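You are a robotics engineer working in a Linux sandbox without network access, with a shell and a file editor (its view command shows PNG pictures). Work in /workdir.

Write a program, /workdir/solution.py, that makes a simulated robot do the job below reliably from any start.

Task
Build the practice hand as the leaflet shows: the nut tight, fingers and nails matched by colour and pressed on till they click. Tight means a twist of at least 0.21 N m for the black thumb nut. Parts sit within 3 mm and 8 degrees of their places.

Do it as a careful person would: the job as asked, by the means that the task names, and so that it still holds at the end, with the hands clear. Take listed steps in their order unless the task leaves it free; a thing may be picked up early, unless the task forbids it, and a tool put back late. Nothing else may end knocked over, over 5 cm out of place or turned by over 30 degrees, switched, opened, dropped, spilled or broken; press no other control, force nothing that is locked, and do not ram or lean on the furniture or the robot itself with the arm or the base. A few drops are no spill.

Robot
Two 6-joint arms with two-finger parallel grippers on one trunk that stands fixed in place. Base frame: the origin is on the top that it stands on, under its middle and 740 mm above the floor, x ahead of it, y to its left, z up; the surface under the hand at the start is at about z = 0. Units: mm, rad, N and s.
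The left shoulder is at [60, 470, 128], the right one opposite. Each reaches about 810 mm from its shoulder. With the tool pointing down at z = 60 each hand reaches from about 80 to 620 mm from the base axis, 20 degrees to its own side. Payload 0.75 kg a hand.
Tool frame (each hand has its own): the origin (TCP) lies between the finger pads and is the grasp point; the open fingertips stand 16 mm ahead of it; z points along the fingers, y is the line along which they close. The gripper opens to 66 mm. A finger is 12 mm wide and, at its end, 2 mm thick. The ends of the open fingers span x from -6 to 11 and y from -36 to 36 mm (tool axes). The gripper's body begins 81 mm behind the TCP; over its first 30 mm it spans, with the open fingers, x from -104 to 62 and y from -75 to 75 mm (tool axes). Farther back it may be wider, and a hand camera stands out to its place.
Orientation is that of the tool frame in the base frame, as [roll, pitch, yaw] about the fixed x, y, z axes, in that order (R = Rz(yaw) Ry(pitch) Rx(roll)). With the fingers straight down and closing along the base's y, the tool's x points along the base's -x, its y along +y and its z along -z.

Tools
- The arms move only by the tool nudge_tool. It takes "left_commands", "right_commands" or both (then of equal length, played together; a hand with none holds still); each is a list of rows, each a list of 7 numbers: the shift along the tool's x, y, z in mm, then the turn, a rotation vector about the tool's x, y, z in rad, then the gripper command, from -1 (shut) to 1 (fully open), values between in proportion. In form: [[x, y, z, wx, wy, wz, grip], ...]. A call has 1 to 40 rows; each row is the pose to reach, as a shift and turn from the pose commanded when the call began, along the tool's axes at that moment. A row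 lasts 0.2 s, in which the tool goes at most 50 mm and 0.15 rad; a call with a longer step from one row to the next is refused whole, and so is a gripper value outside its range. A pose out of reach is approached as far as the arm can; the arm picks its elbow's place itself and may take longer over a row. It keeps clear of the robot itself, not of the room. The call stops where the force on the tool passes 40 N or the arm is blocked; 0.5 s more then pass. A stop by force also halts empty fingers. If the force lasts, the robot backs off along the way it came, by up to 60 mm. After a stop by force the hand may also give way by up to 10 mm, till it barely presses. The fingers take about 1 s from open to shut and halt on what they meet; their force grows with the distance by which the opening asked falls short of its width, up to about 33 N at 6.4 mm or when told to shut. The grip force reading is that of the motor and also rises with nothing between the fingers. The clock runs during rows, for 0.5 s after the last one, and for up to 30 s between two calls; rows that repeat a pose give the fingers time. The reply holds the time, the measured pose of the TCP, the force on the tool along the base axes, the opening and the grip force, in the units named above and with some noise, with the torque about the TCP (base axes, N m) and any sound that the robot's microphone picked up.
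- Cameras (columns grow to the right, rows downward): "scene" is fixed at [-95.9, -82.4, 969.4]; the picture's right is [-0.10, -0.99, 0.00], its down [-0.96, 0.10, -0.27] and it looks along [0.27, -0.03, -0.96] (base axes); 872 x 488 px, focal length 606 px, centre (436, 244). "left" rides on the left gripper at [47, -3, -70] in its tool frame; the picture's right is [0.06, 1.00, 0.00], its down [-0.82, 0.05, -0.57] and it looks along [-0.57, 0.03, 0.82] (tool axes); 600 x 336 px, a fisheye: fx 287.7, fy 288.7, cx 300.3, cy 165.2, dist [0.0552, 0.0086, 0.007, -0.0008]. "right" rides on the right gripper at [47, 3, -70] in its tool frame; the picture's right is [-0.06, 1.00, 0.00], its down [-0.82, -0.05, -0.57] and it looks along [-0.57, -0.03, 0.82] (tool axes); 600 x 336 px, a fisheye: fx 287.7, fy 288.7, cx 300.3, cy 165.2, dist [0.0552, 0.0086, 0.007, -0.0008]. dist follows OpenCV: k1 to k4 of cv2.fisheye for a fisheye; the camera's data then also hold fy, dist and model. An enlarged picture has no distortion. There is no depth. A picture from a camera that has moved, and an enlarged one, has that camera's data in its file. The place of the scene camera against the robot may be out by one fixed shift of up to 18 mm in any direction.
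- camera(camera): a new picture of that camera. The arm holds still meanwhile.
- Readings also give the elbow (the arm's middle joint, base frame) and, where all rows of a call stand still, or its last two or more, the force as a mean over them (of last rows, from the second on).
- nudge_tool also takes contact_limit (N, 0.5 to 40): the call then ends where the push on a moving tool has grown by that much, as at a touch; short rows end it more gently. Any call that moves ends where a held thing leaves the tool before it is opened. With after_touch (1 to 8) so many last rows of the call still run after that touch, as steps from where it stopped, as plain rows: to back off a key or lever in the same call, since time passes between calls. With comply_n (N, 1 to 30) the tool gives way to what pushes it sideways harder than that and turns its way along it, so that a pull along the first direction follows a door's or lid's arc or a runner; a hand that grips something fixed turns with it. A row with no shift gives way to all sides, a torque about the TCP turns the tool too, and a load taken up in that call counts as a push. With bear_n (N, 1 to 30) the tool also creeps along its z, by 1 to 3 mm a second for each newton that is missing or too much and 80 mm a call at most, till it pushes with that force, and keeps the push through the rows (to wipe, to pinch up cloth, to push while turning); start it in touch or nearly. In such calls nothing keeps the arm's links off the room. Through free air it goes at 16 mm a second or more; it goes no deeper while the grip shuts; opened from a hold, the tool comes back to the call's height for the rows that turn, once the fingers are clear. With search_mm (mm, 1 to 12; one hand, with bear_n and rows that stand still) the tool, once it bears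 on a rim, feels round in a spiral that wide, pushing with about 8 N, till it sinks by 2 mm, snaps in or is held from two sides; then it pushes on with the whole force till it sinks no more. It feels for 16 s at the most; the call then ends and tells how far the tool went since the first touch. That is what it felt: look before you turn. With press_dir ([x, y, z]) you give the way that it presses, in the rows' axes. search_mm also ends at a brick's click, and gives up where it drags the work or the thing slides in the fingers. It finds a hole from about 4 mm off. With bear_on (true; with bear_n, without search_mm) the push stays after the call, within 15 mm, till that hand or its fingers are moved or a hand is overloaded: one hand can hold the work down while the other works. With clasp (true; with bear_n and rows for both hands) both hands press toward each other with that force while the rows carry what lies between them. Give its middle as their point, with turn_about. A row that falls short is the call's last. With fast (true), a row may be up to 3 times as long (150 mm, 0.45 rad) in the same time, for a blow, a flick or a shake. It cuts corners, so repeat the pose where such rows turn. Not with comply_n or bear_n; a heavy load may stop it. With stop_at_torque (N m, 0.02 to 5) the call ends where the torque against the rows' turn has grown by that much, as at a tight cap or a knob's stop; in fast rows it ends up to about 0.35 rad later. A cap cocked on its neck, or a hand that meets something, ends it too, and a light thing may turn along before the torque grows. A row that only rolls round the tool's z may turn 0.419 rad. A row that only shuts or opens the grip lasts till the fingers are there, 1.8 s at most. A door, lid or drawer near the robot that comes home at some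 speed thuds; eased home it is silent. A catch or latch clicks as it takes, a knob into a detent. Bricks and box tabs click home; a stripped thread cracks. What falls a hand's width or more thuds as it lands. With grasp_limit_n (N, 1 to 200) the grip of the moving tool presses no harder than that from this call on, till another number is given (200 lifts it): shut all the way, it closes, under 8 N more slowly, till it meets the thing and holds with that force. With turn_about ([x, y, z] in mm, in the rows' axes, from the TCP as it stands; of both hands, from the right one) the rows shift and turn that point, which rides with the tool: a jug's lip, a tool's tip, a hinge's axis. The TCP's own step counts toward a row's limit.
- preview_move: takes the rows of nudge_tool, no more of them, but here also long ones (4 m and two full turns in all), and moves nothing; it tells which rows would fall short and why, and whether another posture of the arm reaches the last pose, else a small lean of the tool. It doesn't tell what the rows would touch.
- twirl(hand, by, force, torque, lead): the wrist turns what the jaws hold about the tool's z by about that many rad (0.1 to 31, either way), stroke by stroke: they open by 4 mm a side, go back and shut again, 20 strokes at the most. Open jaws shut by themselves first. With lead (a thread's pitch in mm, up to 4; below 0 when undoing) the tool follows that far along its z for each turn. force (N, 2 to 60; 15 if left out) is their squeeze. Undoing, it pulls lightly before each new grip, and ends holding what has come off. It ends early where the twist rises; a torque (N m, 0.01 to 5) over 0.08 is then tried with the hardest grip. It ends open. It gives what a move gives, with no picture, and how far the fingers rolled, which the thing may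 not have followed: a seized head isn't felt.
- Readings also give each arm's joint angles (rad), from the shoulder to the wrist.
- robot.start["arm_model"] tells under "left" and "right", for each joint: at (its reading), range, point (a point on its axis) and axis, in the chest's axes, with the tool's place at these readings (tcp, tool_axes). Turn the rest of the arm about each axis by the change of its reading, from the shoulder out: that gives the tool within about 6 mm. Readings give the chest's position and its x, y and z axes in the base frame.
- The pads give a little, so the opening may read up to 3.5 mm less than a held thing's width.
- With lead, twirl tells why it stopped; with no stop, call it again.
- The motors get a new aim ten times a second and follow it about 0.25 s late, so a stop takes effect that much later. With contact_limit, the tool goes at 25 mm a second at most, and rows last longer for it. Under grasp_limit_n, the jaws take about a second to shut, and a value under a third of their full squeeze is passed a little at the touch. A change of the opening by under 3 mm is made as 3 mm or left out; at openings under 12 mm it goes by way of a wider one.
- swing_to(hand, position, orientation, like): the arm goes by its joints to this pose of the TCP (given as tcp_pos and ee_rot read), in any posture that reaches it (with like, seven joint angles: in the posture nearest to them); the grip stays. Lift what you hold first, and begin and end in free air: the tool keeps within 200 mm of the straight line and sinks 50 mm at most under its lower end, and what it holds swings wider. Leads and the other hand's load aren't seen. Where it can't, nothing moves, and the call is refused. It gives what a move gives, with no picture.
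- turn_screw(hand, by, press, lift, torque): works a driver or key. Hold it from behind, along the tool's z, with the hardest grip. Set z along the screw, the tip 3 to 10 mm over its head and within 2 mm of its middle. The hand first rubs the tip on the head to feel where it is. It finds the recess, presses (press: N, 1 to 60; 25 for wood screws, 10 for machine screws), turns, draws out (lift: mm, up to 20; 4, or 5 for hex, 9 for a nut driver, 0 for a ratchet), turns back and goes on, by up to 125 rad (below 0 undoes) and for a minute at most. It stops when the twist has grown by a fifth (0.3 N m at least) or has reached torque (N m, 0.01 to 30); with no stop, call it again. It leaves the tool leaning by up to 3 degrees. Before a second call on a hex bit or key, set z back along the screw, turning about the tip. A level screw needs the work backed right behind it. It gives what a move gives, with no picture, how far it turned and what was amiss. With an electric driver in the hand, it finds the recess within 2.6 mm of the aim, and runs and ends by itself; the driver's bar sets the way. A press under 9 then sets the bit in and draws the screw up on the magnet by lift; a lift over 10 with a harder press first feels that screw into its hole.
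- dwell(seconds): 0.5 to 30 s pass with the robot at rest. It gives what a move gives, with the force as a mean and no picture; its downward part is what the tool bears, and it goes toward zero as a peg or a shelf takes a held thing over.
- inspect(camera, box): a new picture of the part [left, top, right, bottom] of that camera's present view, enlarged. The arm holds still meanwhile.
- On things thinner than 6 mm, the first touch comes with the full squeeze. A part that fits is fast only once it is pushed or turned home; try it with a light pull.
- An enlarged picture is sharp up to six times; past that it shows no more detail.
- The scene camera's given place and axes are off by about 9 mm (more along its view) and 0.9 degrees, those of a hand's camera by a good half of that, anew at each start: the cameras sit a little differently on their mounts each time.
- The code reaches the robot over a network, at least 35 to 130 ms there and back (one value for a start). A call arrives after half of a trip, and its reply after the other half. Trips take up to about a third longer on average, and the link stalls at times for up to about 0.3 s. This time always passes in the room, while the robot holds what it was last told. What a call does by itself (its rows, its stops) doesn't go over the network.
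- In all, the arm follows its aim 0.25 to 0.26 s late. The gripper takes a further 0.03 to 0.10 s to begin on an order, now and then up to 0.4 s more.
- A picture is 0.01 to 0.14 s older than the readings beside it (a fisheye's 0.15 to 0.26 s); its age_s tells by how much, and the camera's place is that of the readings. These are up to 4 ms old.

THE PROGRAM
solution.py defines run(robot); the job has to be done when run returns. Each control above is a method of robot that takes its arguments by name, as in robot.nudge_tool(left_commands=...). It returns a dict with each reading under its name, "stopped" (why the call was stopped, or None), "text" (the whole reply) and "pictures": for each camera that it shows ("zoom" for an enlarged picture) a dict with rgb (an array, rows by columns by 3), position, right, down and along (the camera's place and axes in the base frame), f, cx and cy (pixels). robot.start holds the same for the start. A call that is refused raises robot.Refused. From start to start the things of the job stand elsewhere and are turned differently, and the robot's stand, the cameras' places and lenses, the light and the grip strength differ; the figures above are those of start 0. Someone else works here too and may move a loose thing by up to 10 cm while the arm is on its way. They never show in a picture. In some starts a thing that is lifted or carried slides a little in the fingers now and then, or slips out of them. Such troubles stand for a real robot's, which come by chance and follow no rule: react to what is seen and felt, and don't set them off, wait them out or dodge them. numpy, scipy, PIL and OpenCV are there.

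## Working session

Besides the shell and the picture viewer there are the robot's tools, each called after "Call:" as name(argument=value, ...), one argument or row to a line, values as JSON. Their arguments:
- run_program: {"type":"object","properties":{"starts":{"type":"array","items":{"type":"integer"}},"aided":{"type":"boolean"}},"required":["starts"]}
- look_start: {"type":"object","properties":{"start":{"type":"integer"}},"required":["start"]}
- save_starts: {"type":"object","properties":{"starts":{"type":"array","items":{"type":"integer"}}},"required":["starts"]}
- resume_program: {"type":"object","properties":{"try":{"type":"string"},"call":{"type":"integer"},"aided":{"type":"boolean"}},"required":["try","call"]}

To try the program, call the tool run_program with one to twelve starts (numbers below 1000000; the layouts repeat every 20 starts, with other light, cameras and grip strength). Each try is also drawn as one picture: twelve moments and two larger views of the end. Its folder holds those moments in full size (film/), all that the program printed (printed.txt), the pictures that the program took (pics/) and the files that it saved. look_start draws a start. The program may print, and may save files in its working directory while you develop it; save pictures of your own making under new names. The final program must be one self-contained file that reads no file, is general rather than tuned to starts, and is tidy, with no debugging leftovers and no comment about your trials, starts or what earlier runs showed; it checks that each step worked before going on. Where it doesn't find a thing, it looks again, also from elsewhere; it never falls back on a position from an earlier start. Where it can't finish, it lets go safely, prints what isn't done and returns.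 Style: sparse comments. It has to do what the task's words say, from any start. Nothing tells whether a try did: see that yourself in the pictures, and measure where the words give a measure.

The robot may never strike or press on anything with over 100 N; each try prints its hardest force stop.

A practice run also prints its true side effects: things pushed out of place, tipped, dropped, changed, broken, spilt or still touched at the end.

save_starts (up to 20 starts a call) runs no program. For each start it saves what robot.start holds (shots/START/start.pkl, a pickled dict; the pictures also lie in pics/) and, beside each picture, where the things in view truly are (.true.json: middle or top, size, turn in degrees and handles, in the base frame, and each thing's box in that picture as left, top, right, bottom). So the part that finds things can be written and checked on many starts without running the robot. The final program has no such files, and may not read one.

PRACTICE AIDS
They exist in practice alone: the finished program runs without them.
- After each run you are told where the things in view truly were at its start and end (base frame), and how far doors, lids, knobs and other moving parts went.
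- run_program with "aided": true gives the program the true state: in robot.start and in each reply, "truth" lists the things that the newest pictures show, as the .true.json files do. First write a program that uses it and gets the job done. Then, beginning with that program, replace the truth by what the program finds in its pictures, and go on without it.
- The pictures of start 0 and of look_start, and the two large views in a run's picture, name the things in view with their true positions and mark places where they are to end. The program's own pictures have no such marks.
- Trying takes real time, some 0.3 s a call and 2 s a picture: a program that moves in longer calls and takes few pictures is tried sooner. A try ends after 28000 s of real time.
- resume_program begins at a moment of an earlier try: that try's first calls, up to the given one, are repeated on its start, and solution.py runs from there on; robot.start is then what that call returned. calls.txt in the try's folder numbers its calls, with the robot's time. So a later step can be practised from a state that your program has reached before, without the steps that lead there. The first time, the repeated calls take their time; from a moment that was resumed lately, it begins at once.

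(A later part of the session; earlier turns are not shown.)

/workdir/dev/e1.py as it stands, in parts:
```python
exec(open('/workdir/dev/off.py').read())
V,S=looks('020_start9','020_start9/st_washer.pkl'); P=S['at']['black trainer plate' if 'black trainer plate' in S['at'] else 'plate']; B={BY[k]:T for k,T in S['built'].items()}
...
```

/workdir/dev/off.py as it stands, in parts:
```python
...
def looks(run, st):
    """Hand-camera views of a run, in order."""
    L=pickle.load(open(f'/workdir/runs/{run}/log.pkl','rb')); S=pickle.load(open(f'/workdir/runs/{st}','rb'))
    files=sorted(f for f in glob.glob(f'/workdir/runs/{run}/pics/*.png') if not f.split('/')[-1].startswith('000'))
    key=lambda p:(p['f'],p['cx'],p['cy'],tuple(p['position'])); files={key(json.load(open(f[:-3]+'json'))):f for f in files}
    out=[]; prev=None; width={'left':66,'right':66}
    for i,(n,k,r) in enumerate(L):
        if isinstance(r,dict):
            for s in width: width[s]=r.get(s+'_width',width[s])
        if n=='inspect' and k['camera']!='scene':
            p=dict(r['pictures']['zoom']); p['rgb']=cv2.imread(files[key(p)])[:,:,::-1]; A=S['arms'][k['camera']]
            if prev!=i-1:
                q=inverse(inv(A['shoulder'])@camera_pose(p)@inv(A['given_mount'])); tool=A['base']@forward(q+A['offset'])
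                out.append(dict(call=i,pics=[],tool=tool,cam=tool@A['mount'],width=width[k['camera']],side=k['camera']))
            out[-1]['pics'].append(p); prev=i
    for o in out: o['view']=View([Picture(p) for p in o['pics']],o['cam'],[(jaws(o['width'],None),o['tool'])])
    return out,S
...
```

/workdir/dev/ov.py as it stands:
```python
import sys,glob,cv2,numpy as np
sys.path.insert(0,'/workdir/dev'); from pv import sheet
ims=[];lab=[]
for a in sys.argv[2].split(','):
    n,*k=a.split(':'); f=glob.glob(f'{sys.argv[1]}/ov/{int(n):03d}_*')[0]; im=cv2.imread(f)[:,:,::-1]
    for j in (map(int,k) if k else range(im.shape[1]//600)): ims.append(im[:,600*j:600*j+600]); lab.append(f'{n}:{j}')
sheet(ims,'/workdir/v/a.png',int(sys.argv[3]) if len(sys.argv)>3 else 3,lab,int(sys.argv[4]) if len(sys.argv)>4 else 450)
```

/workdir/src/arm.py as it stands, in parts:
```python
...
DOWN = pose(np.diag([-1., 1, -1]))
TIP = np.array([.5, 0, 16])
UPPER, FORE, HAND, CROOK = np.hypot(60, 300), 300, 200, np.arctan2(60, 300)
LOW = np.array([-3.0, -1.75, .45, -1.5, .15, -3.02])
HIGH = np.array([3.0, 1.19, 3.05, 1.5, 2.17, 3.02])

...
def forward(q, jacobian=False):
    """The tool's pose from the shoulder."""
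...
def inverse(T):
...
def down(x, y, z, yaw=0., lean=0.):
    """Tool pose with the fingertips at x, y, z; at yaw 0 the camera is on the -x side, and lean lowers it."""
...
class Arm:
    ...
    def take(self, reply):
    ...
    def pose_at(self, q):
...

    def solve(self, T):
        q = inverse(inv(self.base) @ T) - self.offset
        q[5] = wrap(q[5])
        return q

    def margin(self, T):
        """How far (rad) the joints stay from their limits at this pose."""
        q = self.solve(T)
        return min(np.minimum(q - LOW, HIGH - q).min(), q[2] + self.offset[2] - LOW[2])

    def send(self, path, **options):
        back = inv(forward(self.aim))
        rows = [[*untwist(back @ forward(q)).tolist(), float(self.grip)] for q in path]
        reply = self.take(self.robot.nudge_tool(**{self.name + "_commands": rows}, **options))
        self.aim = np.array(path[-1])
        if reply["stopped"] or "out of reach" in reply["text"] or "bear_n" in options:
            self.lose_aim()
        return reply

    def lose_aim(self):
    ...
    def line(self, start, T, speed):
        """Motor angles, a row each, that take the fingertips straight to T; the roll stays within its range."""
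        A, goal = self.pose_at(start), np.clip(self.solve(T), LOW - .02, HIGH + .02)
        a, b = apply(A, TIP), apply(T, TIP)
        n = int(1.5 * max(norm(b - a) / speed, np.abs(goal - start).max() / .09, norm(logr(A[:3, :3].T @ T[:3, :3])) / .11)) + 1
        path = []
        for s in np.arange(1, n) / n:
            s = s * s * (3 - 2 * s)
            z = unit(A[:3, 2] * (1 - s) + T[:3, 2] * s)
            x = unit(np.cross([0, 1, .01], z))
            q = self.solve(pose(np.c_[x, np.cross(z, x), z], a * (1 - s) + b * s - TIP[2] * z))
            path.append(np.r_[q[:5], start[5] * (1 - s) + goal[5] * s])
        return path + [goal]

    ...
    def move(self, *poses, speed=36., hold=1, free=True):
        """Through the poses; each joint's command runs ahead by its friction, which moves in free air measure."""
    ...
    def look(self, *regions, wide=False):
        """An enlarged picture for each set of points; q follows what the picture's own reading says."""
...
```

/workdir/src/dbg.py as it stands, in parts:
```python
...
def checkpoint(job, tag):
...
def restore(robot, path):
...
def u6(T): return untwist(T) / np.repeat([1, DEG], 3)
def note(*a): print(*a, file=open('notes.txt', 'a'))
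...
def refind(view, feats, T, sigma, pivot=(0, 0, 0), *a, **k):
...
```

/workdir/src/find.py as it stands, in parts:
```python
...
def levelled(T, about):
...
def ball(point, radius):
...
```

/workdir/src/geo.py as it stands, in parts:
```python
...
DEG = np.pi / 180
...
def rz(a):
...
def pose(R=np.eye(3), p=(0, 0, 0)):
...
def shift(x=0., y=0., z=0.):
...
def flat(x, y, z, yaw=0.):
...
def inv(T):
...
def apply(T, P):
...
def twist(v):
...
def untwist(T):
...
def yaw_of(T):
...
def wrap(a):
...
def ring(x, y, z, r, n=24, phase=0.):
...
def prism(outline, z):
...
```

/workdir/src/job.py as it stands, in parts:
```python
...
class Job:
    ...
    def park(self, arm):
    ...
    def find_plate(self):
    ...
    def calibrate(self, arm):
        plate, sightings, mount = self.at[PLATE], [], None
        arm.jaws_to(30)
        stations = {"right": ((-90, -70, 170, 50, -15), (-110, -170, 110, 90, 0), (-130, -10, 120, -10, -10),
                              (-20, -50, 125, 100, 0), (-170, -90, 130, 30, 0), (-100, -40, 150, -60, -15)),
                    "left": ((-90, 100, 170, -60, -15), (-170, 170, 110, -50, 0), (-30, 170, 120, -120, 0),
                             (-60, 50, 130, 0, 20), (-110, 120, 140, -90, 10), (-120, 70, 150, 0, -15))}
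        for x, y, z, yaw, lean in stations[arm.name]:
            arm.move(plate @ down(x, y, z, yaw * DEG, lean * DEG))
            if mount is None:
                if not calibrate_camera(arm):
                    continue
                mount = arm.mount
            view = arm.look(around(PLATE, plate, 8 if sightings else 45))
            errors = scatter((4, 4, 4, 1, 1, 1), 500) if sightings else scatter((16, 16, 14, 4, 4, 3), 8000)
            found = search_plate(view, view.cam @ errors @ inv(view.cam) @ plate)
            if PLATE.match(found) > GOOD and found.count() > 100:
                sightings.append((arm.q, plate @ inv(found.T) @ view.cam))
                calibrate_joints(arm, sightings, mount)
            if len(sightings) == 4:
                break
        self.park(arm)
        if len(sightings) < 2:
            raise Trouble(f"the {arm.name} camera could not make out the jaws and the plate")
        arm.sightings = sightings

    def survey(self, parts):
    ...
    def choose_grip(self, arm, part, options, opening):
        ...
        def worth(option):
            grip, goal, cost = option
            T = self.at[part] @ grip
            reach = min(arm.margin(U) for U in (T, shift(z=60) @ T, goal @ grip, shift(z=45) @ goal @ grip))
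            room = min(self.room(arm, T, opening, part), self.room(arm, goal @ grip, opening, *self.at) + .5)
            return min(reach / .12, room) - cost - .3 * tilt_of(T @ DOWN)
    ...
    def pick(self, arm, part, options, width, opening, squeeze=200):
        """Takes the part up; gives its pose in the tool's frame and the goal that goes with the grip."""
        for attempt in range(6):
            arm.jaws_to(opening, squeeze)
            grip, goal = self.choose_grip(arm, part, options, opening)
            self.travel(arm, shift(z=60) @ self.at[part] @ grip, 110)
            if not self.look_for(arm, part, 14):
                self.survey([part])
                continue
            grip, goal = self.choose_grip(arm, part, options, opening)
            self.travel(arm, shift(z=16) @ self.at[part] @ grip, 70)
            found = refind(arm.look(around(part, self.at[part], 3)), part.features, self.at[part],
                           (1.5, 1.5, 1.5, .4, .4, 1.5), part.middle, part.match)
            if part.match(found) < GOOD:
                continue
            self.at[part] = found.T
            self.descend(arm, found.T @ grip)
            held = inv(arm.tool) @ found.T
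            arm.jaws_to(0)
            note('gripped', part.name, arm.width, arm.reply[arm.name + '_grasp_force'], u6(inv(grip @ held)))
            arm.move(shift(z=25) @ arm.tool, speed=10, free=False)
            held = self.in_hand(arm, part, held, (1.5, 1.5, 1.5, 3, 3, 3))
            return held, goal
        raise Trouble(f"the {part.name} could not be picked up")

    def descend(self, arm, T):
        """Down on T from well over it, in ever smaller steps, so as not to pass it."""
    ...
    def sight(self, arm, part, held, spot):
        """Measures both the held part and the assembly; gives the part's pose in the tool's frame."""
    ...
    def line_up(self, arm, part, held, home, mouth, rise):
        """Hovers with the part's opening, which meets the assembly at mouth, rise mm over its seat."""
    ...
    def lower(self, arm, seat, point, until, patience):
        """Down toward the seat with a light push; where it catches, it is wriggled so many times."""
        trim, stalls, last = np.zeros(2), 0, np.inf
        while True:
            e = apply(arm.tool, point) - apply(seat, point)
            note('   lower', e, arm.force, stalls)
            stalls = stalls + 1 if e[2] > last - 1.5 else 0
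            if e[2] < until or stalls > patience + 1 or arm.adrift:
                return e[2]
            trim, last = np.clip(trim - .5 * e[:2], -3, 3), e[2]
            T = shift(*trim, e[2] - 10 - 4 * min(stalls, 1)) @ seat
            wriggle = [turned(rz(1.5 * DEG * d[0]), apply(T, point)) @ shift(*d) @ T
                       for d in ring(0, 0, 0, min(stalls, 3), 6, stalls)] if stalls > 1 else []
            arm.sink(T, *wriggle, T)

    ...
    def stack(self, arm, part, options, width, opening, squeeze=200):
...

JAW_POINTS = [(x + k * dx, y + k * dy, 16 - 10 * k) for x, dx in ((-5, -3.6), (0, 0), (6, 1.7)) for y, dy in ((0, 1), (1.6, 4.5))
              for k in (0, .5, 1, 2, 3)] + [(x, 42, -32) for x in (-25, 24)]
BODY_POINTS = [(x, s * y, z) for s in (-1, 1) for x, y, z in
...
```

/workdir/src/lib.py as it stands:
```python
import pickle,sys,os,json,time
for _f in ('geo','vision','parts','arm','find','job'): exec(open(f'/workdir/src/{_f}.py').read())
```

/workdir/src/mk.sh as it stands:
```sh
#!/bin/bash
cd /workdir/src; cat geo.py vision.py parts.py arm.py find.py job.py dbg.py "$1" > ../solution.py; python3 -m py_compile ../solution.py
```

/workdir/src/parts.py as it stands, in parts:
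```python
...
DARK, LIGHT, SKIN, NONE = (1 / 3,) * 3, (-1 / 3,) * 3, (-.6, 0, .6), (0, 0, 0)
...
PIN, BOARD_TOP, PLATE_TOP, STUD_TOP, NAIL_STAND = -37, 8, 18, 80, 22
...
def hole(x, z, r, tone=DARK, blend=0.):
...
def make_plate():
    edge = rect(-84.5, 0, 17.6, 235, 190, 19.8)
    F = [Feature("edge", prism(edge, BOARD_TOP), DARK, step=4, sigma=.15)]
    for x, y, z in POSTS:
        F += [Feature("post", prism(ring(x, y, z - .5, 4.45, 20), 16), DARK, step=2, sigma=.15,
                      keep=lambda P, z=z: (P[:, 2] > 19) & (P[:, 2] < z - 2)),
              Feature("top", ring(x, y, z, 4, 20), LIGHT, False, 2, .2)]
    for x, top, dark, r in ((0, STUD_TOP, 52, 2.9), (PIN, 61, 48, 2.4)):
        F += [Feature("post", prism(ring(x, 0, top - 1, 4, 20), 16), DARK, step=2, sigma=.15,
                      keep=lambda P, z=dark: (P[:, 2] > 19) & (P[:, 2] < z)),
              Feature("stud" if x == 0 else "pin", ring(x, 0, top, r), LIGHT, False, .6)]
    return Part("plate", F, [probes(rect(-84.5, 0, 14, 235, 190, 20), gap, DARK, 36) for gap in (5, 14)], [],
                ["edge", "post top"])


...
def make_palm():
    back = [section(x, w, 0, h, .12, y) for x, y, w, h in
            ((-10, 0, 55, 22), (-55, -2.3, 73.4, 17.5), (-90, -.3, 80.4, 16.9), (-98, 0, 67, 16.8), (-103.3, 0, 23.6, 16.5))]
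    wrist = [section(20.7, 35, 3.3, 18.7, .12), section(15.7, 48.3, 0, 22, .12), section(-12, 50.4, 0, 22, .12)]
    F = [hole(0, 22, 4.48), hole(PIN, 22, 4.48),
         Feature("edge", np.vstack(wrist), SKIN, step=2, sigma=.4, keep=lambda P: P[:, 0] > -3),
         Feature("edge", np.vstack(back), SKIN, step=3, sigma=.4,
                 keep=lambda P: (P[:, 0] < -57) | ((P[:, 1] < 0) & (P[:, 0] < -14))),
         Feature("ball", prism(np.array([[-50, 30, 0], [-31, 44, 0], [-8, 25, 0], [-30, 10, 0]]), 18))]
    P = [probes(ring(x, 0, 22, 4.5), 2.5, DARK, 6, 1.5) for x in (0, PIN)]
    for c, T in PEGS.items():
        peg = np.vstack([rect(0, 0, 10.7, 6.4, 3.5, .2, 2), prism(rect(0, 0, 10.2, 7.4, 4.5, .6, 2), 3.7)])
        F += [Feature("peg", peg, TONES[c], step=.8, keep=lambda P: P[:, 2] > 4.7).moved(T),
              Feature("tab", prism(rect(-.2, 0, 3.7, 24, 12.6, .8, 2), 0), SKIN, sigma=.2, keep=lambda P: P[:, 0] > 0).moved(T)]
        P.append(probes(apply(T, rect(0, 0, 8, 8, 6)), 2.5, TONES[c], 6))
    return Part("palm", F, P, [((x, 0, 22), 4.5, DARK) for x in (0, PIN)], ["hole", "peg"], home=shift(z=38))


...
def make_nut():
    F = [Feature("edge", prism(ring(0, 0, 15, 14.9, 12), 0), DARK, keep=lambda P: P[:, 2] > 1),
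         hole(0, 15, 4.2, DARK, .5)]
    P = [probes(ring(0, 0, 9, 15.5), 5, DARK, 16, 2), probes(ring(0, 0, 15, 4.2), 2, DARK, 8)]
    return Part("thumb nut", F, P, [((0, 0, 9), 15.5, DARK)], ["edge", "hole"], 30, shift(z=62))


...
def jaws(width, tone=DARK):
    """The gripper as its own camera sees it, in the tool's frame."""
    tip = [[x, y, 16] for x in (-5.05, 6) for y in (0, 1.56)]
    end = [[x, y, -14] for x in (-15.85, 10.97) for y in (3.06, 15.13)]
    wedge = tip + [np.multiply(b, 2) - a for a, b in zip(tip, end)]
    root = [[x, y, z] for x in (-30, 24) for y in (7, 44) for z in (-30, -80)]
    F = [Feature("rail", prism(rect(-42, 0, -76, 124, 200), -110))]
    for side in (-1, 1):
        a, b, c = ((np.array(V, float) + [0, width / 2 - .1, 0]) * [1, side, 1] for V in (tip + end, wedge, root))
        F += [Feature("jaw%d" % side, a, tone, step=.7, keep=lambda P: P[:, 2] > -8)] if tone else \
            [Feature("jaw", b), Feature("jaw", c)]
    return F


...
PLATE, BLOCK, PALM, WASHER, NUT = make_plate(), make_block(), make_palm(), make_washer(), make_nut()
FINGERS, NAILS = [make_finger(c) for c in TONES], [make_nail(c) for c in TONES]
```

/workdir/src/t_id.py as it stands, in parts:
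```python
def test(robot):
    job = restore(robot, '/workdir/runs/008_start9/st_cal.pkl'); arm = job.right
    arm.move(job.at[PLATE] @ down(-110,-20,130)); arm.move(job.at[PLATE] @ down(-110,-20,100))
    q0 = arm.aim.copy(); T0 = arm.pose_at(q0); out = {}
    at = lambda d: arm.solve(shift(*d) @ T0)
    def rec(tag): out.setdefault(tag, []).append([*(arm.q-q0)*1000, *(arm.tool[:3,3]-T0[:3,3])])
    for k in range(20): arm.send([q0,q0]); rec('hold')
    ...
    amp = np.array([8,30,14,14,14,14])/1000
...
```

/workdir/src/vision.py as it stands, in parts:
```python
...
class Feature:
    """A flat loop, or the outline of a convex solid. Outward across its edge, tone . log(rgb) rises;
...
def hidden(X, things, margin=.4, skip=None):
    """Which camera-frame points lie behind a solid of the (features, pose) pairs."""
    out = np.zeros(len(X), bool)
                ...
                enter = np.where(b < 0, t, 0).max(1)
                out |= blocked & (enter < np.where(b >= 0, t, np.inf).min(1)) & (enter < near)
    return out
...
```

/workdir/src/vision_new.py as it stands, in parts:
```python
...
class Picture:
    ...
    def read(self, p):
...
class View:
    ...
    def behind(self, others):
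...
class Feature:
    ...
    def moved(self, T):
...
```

```bash
cd /workdir/src; mv vision_new.py vision.py; python3 - <<'E'
s=open('parts.py').read()
s=s.replace("((0, STUD_TOP, 52, 2.9), (PIN, 61, 48, 2.4))","((0, STUD_TOP, 52, 3), (PIN, 61, 48, 2.4))").replace("ring(x, y, z - .5, 4.45, 20)","ring(x, y, z - .5, 4.5, 20)").replace("ring(x, y, z, 4, 20), LIGHT","ring(x, y, z, 3.5, 20), LIGHT").replace("hole(0, 22, 4.48), hole(PIN, 22, 4.48)","hole(0, 22, 4.55), hole(PIN, 22, 4.55)")
open('parts.py','w').write(s)
s=open('job.py').read()
s=s.replace("if e[2] < until or stalls > patience + 1 or arm.adrift:","if e[2] < until + 2.5 * bool(stalls) or stalls > patience + 1 or arm.adrift:")
open('job.py','w').write(s)
E
cat > t_nut.py <<'E'
def test(robot):
    job = restore(robot, '/workdir/runs/020_start9/st_washer.pkl'); arm = job.right
    job.park(job.left)
    opts = [(down(.5,0,4,a*DEG), job.at[PLATE] @ NUT.home @ flat(0,0,0,(60-a)*DEG), 0) for a in range(0,360,30)]
    held, goal = job.pick(arm, NUT, opts, 29, 44)
    note('held', apply(held, (0,0,0)), apply(held, (0,0,15)))
    home = inv(job.at[PLATE]) @ goal
    held, seat, point = job.line_up(arm, NUT, held, home, (0,0,STUD_TOP), 18)
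    checkpoint(job, 'hover'); pickle.dump((held, home), open('held.pkl','wb'))
    arm.move(shift(z=30) @ seat)
    for a in (0, 1.2, 2.2, -1.2, -2.2, 0):
        arm.move(shift(z=30) @ seat @ pose(rz(a)))
        held = job.sight(arm, NUT, held, (0,0,80)); note('roll', a, job.at[PLATE][:3,3], apply(job.at[PLATE], (0,0,80)))
E
./mk.sh t_nut.py
```

```text
(no output)
```

Call:
resume_program(
  try="020_start9",
  call=171,
)

```text
start 9: the program ran to its end; ended at 396 s after 61 calls; force stops 0; side effects: ph nut is still touched; picture: runs/021_start9/film.png
truly, at the start (base frame, mm): black trainer plate middle [231.0, -41.0, 44.0], turned -90.0 degrees; pink wrist block middle [110.0, 251.0, 18.0], turned -155.0 degrees; practice palm middle [275.0, 179.0, 19.0], turned -90.0 degrees; wrist washer middle [233.0, 94.0, 17.0], turned -90.0 degrees; black thumb nut middle [163.0, 93.0, 16.0], turned -90.0 degrees; practice thumb middle [287.0, -198.0, 16.0], turned 58.0 degrees; index finger middle [131.0, -207.0, 16.0], turned 24.0 degrees; middle finger middle [340.0, -211.0, 16.0], turned 8.0 degrees; ring finger middle [183.0, -209.0, 16.0], turned -8.0 degrees; little finger middle [235.0, -200.0, 16.0], turned -24.0 degrees; blue false nail middle [185.0, -304.0, 22.0], turned 58.0 degrees; green false nail middle [339.0, -302.0, 22.0], turned 24.0 degrees; yellow false nail middle [235.0, -302.0, 22.0], turned 8.0 degrees; orange false nail middle [288.0, -301.0, 22.0], turned -8.0 degrees; pink false nail middle [133.0, -304.0, 22.0], turned -24.0 degrees; teal face towel middle [375.0, 419.0, 22.0], its own corners [[468.0, 492.0, 5.0], [379.0, 391.0, 3.0], [439.0, 387.0, 14.0], [277.0, 532.0, 3.0]], 24% lying open
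truly, at the end (base frame, mm): black trainer plate middle [232.0, -41.0, 44.0], turned -90.0 degrees; pink wrist block middle [298.0, -41.0, 28.0], turned 91.0 degrees; practice palm middle [264.0, -33.0, 49.0], turned -90.0 degrees; wrist washer middle [316.0, -40.0, 61.0], turned -91.0 degrees; black thumb nut middle [316.0, -41.0, 100.0], turned 88.0 degrees; practice thumb middle [287.0, -198.0, 16.0], turned 58.0 degrees; index finger middle [132.0, -207.0, 16.0], turned 24.0 degrees; middle finger middle [340.0, -211.0, 16.0], turned 8.0 degrees; ring finger middle [183.0, -209.0, 16.0], turned -8.0 degrees; little finger middle [235.0, -200.0, 16.0], turned -24.0 degrees; blue false nail middle [185.0, -304.0, 22.0], turned 58.0 degrees; green false nail middle [339.0, -302.0, 22.0], turned 24.0 degrees; yellow false nail middle [236.0, -302.0, 22.0], turned 8.0 degrees; orange false nail middle [288.0, -302.0, 22.0], turned -8.0 degrees; pink false nail middle [133.0, -304.0, 22.0], turned -24.0 degrees; hand parts board middle [234.0, -41.0, 11.0], turned -90.0 degrees
== hover call 206 cpu 3
```

```bash
cd /workdir; cut -c1-220 runs/021_start9/notes.txt | sed 's/ slack.*//';  python3 dev/ov.py runs/021_start9 1,2,3,6:0,7:0,7:1 3 500
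```

```text
  ov1 search thumb nut (array([157.19,  98.64,  17.18]), np.float64(30.9), np.float64(0.2), np.float64(0.94))
  ov2 thumb nut d [-0.24  0.77 -0.2   0.02 -0.1   0.14] sd [0.15 0.09 0.24] [0.34 0.35 0.72] {'edge': '44/59', 'hole': '23/26'}
  settle True 4 [0.28 0.2 ] [-0.03 -0.05 -0.13]
gripped thumb nut 27.7 32.7 [-0.46 -0.76 -0.71 -0.08  0.01 -0.04]
  ov3 thumb nut d [ 1.14 -0.52  2.76 -0.76 -1.96  0.84] sd [0.28 0.19 0.33] [0.8  0.61 1.11] {'edge': '28/47', 'hole': '25/26'}
held [ 1.64  0.43 16.54] [1.27 0.02 1.55]
  ov4 thumb nut d [-0.1   0.23 -0.1   0.81  0.2   0.53] sd [0.27 0.18 0.29] [0.58 0.59 0.97] {'edge': '37/47', 'hole': '18/26'}
  ov5 asm d [ 3.79 -0.48  1.66  0.15  0.16  0.14] sd [0.08 0.07 0.16] [0.07 0.08 0.03] {'edge': '189/225', 'post': '77/77', 'top': '20/27', 'pin': '16/25', 'hole': '24/35', 'peg': '109/133', 'tab': '57/127'}
  settle True 1 [0.92 1.52] [ 0.27 -0.22 -0.04]
  ov6 thumb nut d [-0.1  -0.03 -0.12  0.1  -0.12 -0.69] sd [0.27 0.19 0.29] [0.59 0.57 0.91] {'edge': '36/59', 'hole': '25/26'}
  ov7 asm d [ 0.37  0.37 -0.16 -0.03  0.1   0.06] sd [0.08 0.07 0.15] [0.07 0.08 0.03] {'edge': '163/211', 'post': '60/60', 'top': '13/15', 'pin': '11/25', 'hole': '24/28', 'peg': '105/127', 'tab': '61/125'}
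  settle True 5 [0.18 0.67] [ 0.17 -0.17 -0.04]
  ov8 thumb nut d [ 0.25  0.11  0.39 -0.58  1.19 -0.43] sd [0.25 0.17 0.28] [0.57 0.59 0.89] {'edge': '40/59', 'hole': '19/26'}
  ov9 asm d [-0.39  0.15  0.25  0.01 -0.15 -0.02] sd [0.08 0.07 0.16] [0.07 0.08 0.03] {'edge': '172/221', 'post': '81/81', 'top': '18/21', 'pin': '9/25', 'hole': '28/28', 'peg': '109/129', 'tab': '55/126'}
roll 0 [314.08 -27.55   1.44] [313.95 -27.33  81.44]
  ov10 thumb nut d [-0.07 -0.03 -0.21  0.71 -1.14 -0.62] sd [0.23 0.19 0.25] [0.57 0.52 0.87] {'edge': '40/59', 'hole': '25/26'}
  ov11 asm d [ 1.53 -2.34 -0.6   0.12  0.25  0.02] sd [0.08 0.06 0.14] [0.05 0.09 0.03] {'edge': '171/217', 'post': '21/21', 'top': '10/10', 'pin': '25/25', 'hole': '10/29', 'peg': '67/105', 'tab': '23/65'}
roll 1.2 [315.31 -29.7    0.85] [315.54 -29.63  80.85]
  ov12 thumb nut d [-0.04 -0.04 -0.04  0.15  0.25 -1.28] sd [0.26 0.18 0.28] [0.58 0.64 0.95] {'edge': '34/49', 'hole': '21/26'}
  ov13 asm d [-1.13 -1.47  0.07  0.06 -0.12 -0.05] sd [0.07 0.09 0.15] [0.07 0.06 0.03] {'edge': '185/242', 'post': '103/103', 'top': '45/50', 'pin': '25/25', 'hole': '14/28', 'peg': '99/130', 'tab': '78/128'}
roll 2.2 [314.39 -31.12   0.93] [314.44 -31.13  80.93]
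  ov14 thumb nut d [ 0.11  0.21  0.18  0.62  0.16 -0.56] sd [0.25 0.18 0.27] [0.56 0.62 0.99] {'edge': '35/49', 'hole': '20/26'}
  ov15 asm d [-3.04  3.13  0.43  0.   -0.54  0.07] sd [0.1  0.1  0.18] [0.08 0.1  0.05] {'edge': '177/257', 'post': '23/23', 'top': '4/10', 'peg': '19/25', 'tab': '13/27'}
roll -1.2 [312.03 -28.04   1.36] [311.33 -28.07  81.36]
  ov16 thumb nut d [-0.19 -0.12 -0.16 -0.82  0.65  0.5 ] sd [0.24 0.18 0.26] [0.6  0.62 0.9 ] {'edge': '38/48', 'hole': '22/26'}
  ov17 asm d [-0.54 -1.91 -0.56 -0.08  0.3   0.01] sd [0.07 0.13 0.18] [0.1  0.06 0.05] {'edge': '149/262', 'post': '65/65', 'top': '16/30', 'tab': '0/47', 'peg': '46/59'}
roll -2.2 [311.12 -30.09   0.79] [310.84 -30.    80.79]
  ov18 thumb nut d [ 0.08  0.12  0.18  0.45  0.61 -0.75] sd [0.26 0.19 0.28] [0.63 0.67 0.92] {'edge': '36/49', 'hole': '16/26'}
  ov19 asm d [ 3.22  2.45  0.78 -0.04  0.05 -0.04] sd [0.07 0.07 0.16] [0.07 0.07 0.03] {'edge': '176/229', 'post': '85/85', 'top': '22/27', 'pin': '13/25', 'hole': '28/28', 'peg': '111/131', 'tab': '58/127'}
roll 0 [314.22 -27.61   1.58] [314.   -27.46  81.58]
```

View /workdir/v/a.png

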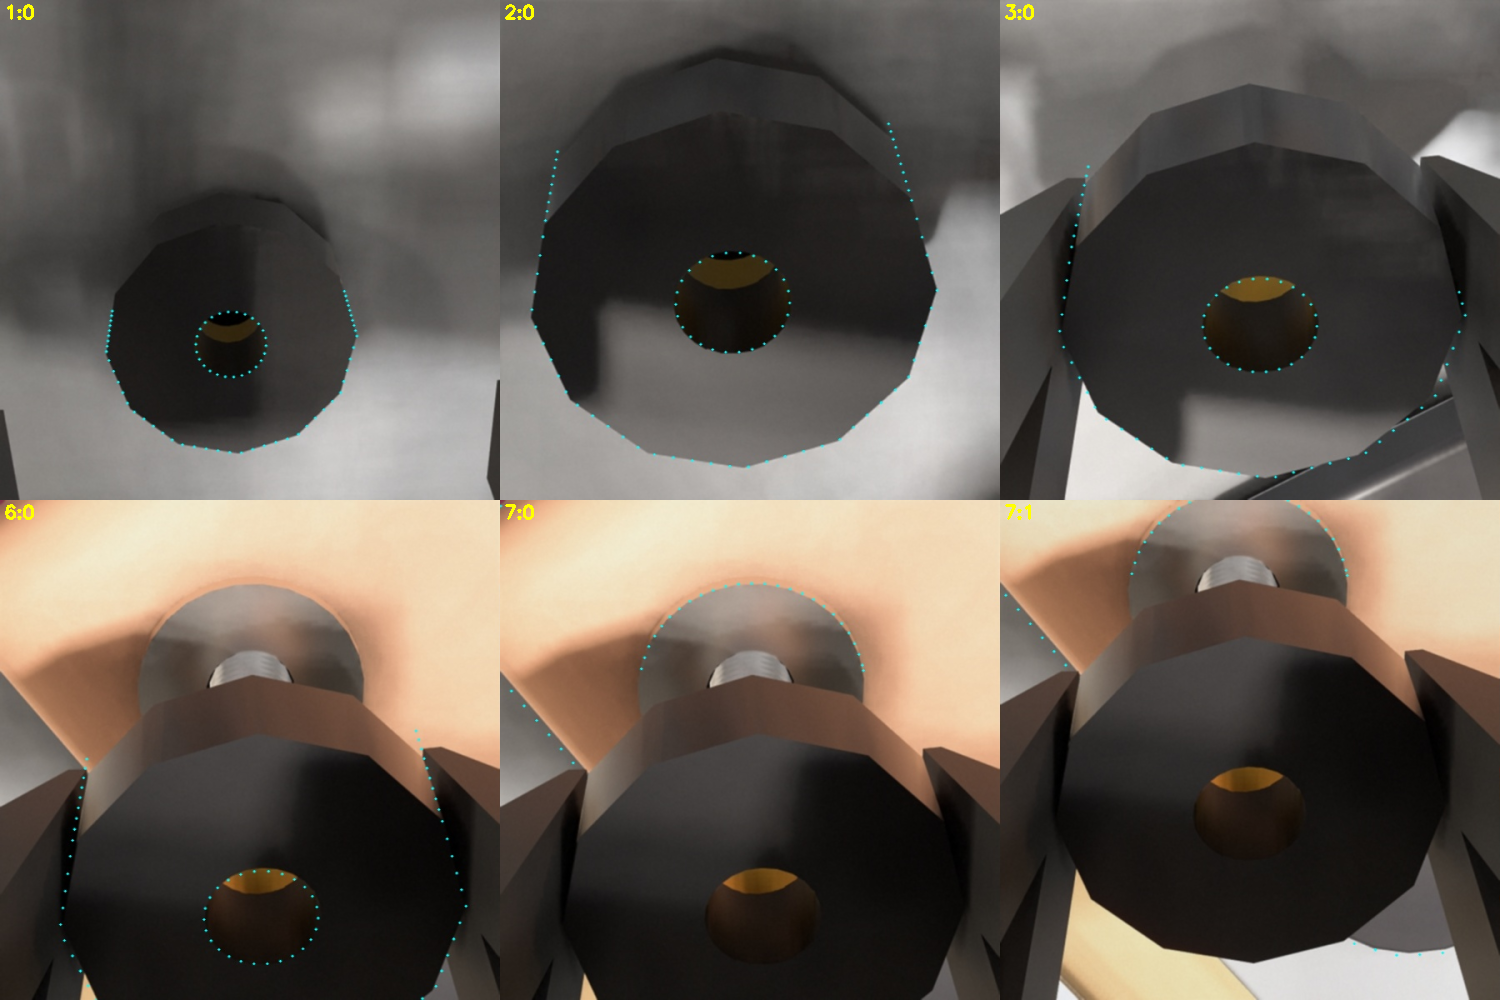

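```bash
cd /workdir; cat > dev/e2.py <<'E'
exec(open('/workdir/dev/off.py').read())
V,S=looks('021_start9','021_start9/st_hover.pkl'); B={BY[k]:T for k,T in S['built'].items()}
asm=[f.moved(T) for p,T in B.items() for f in p.features]; P=S['at']['plate']; held,home=pickle.load(open('runs/021_start9/held.pkl','rb'))
A=S['arms']['right']; roll=[]
P0=pickle.load(open('runs/008_start9/st_cal.pkl','rb'))['at']['plate']
for o in V[-6:]:
    r=refind(o['view'].behind([(NUT.features,o['tool']@held)]),asm,P,(3,3,2,1,1,1),(0,0,60))
    roll.append((inverse(inv(A['base'])@o['tool'])-A['offset'], P0@inv(r.T)@o['cam']))
def cal(A,sightings,loose):
    sigma=np.r_[25,25,1,np.multiply([.1,.1,4,.01,3,3,3,3,3],DEG),loose,loose,.1,np.full(3,.2*DEG)]
    def model(x):
        x=x*sigma; return A['shoulder']@twist(x[:6]),x[6:12],twist(x[12:])@A['mount']
    def errs(x):
        base,offset,cam=model(x); return np.array([untwist(cam@inv(seen)@base@forward(q+offset)) for q,seen in sightings])
    x=least_squares(lambda x:np.r_[np.ravel(errs(x)/np.repeat([.7,.12*DEG],3)),x],np.zeros(18),loss='soft_l1',f_scale=2).x
    print('mount',(x*sigma)[12:]/np.repeat([1,DEG],3),'rms',np.sqrt((errs(x)**2).mean(0))/np.repeat([1,DEG],3),'offs',(x*sigma)[6:12]/DEG)
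for side in ('left','right'):
    A=S['arms'][side]
    for l in (.1,5): cal(A,A['sightings'],l)
cal(A,roll,5); cal(A,roll+A['sightings'],5)
E
python3 dev/e2.py
```

```text
mount [ 0.06 -0.01 -0.01 -0.02 -0.04  0.01] rms [1.33 0.73 0.86 0.07 0.04 0.07] offs [-0.    0.58 -0.39  4.58  1.77  2.78]
mount [ 2.97  0.24 -0.01 -0.   -0.03  0.01] rms [0.44 0.47 0.34 0.03 0.02 0.04] offs [-0.   -0.01  0.42  4.63  1.52  3.19]
mount [ 0.06  0.01 -0.    0.   -0.04 -0.01] rms [0.91 1.07 0.66 0.06 0.1  0.09] offs [ 0.   -0.12 -0.66  1.47 -0.43 -1.97]
mount [ 2.06  0.55 -0.   -0.   -0.04 -0.01] rms [0.14 0.1  0.62 0.06 0.1  0.09] offs [ 0.   -0.43 -0.22  1.47 -0.57 -1.86]
mount [ 2.33 -0.36 -0.   -0.08 -0.14 -0.01] rms [0.14 0.19 0.31 0.13 0.09 0.03] offs [ 0.   -0.09 -0.52  1.59 -0.58 -1.26]
mount [ 2.25 -0.16 -0.01 -0.04 -0.11 -0.01] rms [0.29 0.35 0.66 0.13 0.1  0.08] offs [ 0.   -0.05 -0.59  1.51 -0.56 -1.9 ]
```

```bash
cd /workdir/src; python3 - <<'E'
s=open('parts.py').read()
s=s.replace("for x in (-5.05, 6) for y in (0, 1.56)]","for x in (-2.7, 8.35) for y in (0, 1.56)]").replace("for x in (-15.85, 10.97) for y","for x in (-13.5, 13.32) for y").replace("for x in (-30, 24) for y in (7, 44)","for x in (-28, 26) for y in (7, 44)")
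s=s.replace('''    F = [Feature("edge", prism(ring(0, 0, 15, 14.9, 12), 0), DARK, keep=lambda P: P[:, 2] > 1),
''','''    F = [Feature("edge", prism(ring(0, 0, 15, 15, 12), 0), np.multiply(DARK, .5), blend=.6),
         Feature("face", ring(0, 0, 15, 15, 12), NONE, False, 2, blend=1),
''').replace("hole(0, 15, 4.2, DARK, .5)","hole(0, 15, 4.2, np.multiply(DARK, .5), .8)")
open('parts.py','w').write(s)
s=open('vision.py').read()
s=s.replace('''"""Which camera-frame points lie behind a solid of the (features, pose) pairs."""''','''"""Which camera-frame points lie behind a solid of the (features, pose) pairs, or in line with a jaw."""''')
s=s.replace("& (enter < near)","& (enter < near + (f.name == \"jaw\"))")
open('vision.py','w').write(s)
s=open('arm.py').read()
s=s.replace("TIP = np.array([.5, 0, 16])","TIP = np.array([2.8, 0, 16])")
old=s[s.index("    def solve(self, T):"):s.index("    def send(")]
s=s.replace(old,'''    def solve(self, T):
        q = inverse(inv(self.base) @ T) - self.offset
        q[5] = wrap(q[5])
        if min(abs(q[5]), abs(self.q[5])) > 2.93:
            q[5] = self.q[5] + wrap(q[5] - self.q[5])
        return np.clip(q, LOW - .01, HIGH + .01)

    def margin(self, T, roll=0.):
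        """How far (rad) the joints stay from their limits at this pose, if the roll may be that far off."""
        q = inverse(inv(self.base) @ T) - self.offset
        q[5] = max(abs(wrap(q[5])) - roll, 0)
        return min(np.minimum(q - LOW, HIGH - q).min(), q[2] + self.offset[2] - LOW[2])

''')
s=s.replace("A, goal = self.pose_at(start), np.clip(self.solve(T), LOW - .02, HIGH + .02)","A, goal = self.pose_at(start), self.solve(T)")
s=s.replace("LOW = np.array([-3.0, -1.75, .45, -1.5, .15, -3.02])","LOW = np.array([-3.0, -1.75, .45, -1.5, .15, -3.0])").replace("HIGH = np.array([3.0, 1.19, 3.05, 1.5, 2.17, 3.02])","HIGH = np.array([3.0, 1.19, 3.05, 1.5, 2.17, 3.0])")
open('arm.py','w').write(s)
s=open('job.py').read()
s=s.replace("((-5, -3.6), (0, 0), (6, 1.7))","((-2.7, -3.6), (2.8, 0), (8.4, 1.7))").replace("for x in (-25, 24)]","for x in (-23, 26)]")
s=s.replace("reach = min(arm.margin(U) for U in (T, shift(z=60) @ T, goal @ grip, shift(z=45) @ goal @ grip))","reach = min(arm.margin(T, .22), arm.margin(shift(z=60) @ T, .22), arm.margin(goal @ grip),\n                        arm.margin(shift(z=max(35, 95 - goal[2, 3])) @ goal @ grip))")
s=s.replace("""            self.descend(arm, found.T @ grip)
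            held = inv(arm.tool) @ found.T
""","""            self.descend(arm, arm.pose_at(arm.solve(found.T @ grip)))
            off = untwist(inv(arm.tool) @ found.T @ grip)
            held = twist(off * [1, 0, 1, 0, 1, 0]) @ inv(grip)
""").replace("u6(inv(grip @ held)))","off / np.repeat([1, DEG], 3))")
open('job.py','w').write(s)
E
cat > t_all.py <<'E'
def step_start(job):
    for arm in (job.left, job.right): job.park(arm)
    job.find_plate()
    for arm in (job.left, job.right): job.calibrate(arm)
    job.survey([BLOCK, PALM, WASHER, NUT] + FINGERS + NAILS)
def step_block(job):
    job.stack(job.left, BLOCK, [(flat(0,0,0,f) @ down(0,0,8,np.pi,-25*DEG), job.at[PLATE] @ BLOCK.home @ flat(0,0,0,f), 0) for f in (0, np.pi)], 46, 66)
def step_palm(job):
    job.stack(job.left, PALM, [(down(9,0,6,np.pi,-25*DEG), job.at[PLATE] @ PALM.home, 0)], 50, 66)
def step_washer(job):
    job.at[WASHER] = levelled(job.at[WASHER], (0,0,0)) @ flat(0,0,0,yaw_of(job.at[PLATE]) - yaw_of(job.at[WASHER]))
    job.stack(job.left, WASHER, [(down(0,0,-.7,np.pi,-25*DEG), job.at[PLATE] @ WASHER.home, 0)], 22, 34, 15)
def test(robot):
    job = Job(robot)
    for f in (step_start, step_block, step_palm, step_washer):
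        f(job); checkpoint(job, f.__name__[5:])
    arm = job.right; job.park(job.left)
    opts = [(flat(0,0,0,a*DEG) @ down(-TIP[0],0,4), job.at[PLATE] @ NUT.home @ flat(0,0,0,(60-a)*DEG), 0) for a in range(15,360,30)]
    held, goal = job.pick(arm, NUT, opts, 29, 44)
    note('held', apply(held, (0,0,0)), apply(held, (0,0,15)))
    home = inv(job.at[PLATE]) @ goal
    held, seat, point = job.line_up(arm, NUT, held, home, (0,0,STUD_TOP), 18)
    checkpoint(job, 'hover'); pickle.dump((held, home), open('held.pkl','wb'))
    job.lower(arm, seat, point, 1, 0)
    checkpoint(job, 'on')
    for k in range(2):
        arm.take(robot.twirl(hand='right', by=6, lead=1.25, force=20, torque=.3)); arm.lose_aim()
        note(arm.reply['text']); note(apply(arm.tool, point) - apply(seat, point))
    view = arm.look(ball(apply(job.at[PLATE], (0,0,80)), 25))
    r = refind(view, NUT.features, job.at[PLATE] @ shift(z=15) @ home, (1,1,3,2,2,20))
E
./mk.sh t_all.py
```

```text
(no output)
```

Call:
run_program(
  starts=[9],
)

```text
start 9: the program ran to its end; ended at 466 s after 188 calls; force stops 0; side effects: none; picture: runs/022_start9/film.png
truly, at the start (base frame, mm): black trainer plate middle [231.0, -41.0, 44.0], turned -90.0 degrees; pink wrist block middle [110.0, 251.0, 18.0], turned -155.0 degrees; practice palm middle [275.0, 179.0, 19.0], turned -90.0 degrees; wrist washer middle [233.0, 94.0, 17.0], turned -90.0 degrees; black thumb nut middle [163.0, 93.0, 16.0], turned -90.0 degrees; practice thumb middle [287.0, -198.0, 16.0], turned 58.0 degrees; index finger middle [131.0, -207.0, 16.0], turned 24.0 degrees; middle finger middle [340.0, -211.0, 16.0], turned 8.0 degrees; ring finger middle [183.0, -209.0, 16.0], turned -8.0 degrees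; little finger middle [235.0, -200.0, 16.0], turned -24.0 degrees; blue false nail middle [185.0, -304.0, 22.0], turned 58.0 degrees; green false nail middle [339.0, -302.0, 22.0], turned 24.0 degrees; yellow false nail middle [235.0, -302.0, 22.0], turned 8.0 degrees; orange false nail middle [288.0, -301.0, 22.0], turned -8.0 degrees; pink false nail middle [133.0, -304.0, 22.0], turned -24.0 degrees; teal face towel middle [375.0, 419.0, 22.0], its own corners [[468.0, 492.0, 5.0], [379.0, 391.0, 3.0], [439.0, 387.0, 14.0], [277.0, 532.0, 3.0]], 24% lying open
truly, at the end (base frame, mm): black trainer plate middle [232.0, -41.0, 44.0], turned -90.0 degrees; pink wrist block middle [298.0, -41.0, 28.0], turned 90.0 degrees; practice palm middle [265.0, -33.0, 49.0], turned -90.0 degrees; wrist washer middle [316.0, -41.0, 61.0], turned -90.0 degrees; black thumb nut middle [316.0, -41.0, 76.0], turned 90.0 degrees; practice thumb middle [287.0, -198.0, 16.0], turned 58.0 degrees; index finger middle [132.0, -207.0, 16.0], turned 24.0 degrees; middle finger middle [340.0, -210.0, 16.0], turned 8.0 degrees; ring finger middle [183.0, -209.0, 16.0], turned -8.0 degrees; little finger middle [235.0, -199.0, 16.0], turned -24.0 degrees; blue false nail middle [185.0, -304.0, 22.0], turned 58.0 degrees; green false nail middle [339.0, -302.0, 22.0], turned 24.0 degrees; yellow false nail middle [236.0, -302.0, 22.0], turned 8.0 degrees; orange false nail middle [289.0, -301.0, 22.0], turned -8.0 degrees; pink false nail middle [133.0, -304.0, 22.0], turned -24.0 degrees; hand parts board middle [234.0, -41.0, 11.0], turned -90.0 degrees
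== start call 35 cpu 8
== block call 71 cpu 9
== palm call 118 cpu 11
== washer call 150 cpu 13
== hover call 181 cpu 16
== on call 185 cpu 16
  # 186 twirl fingers rolled: 2.67 / strokes: 5
  # 187 twirl fingers rolled: 2.217 / strokes: 4
```

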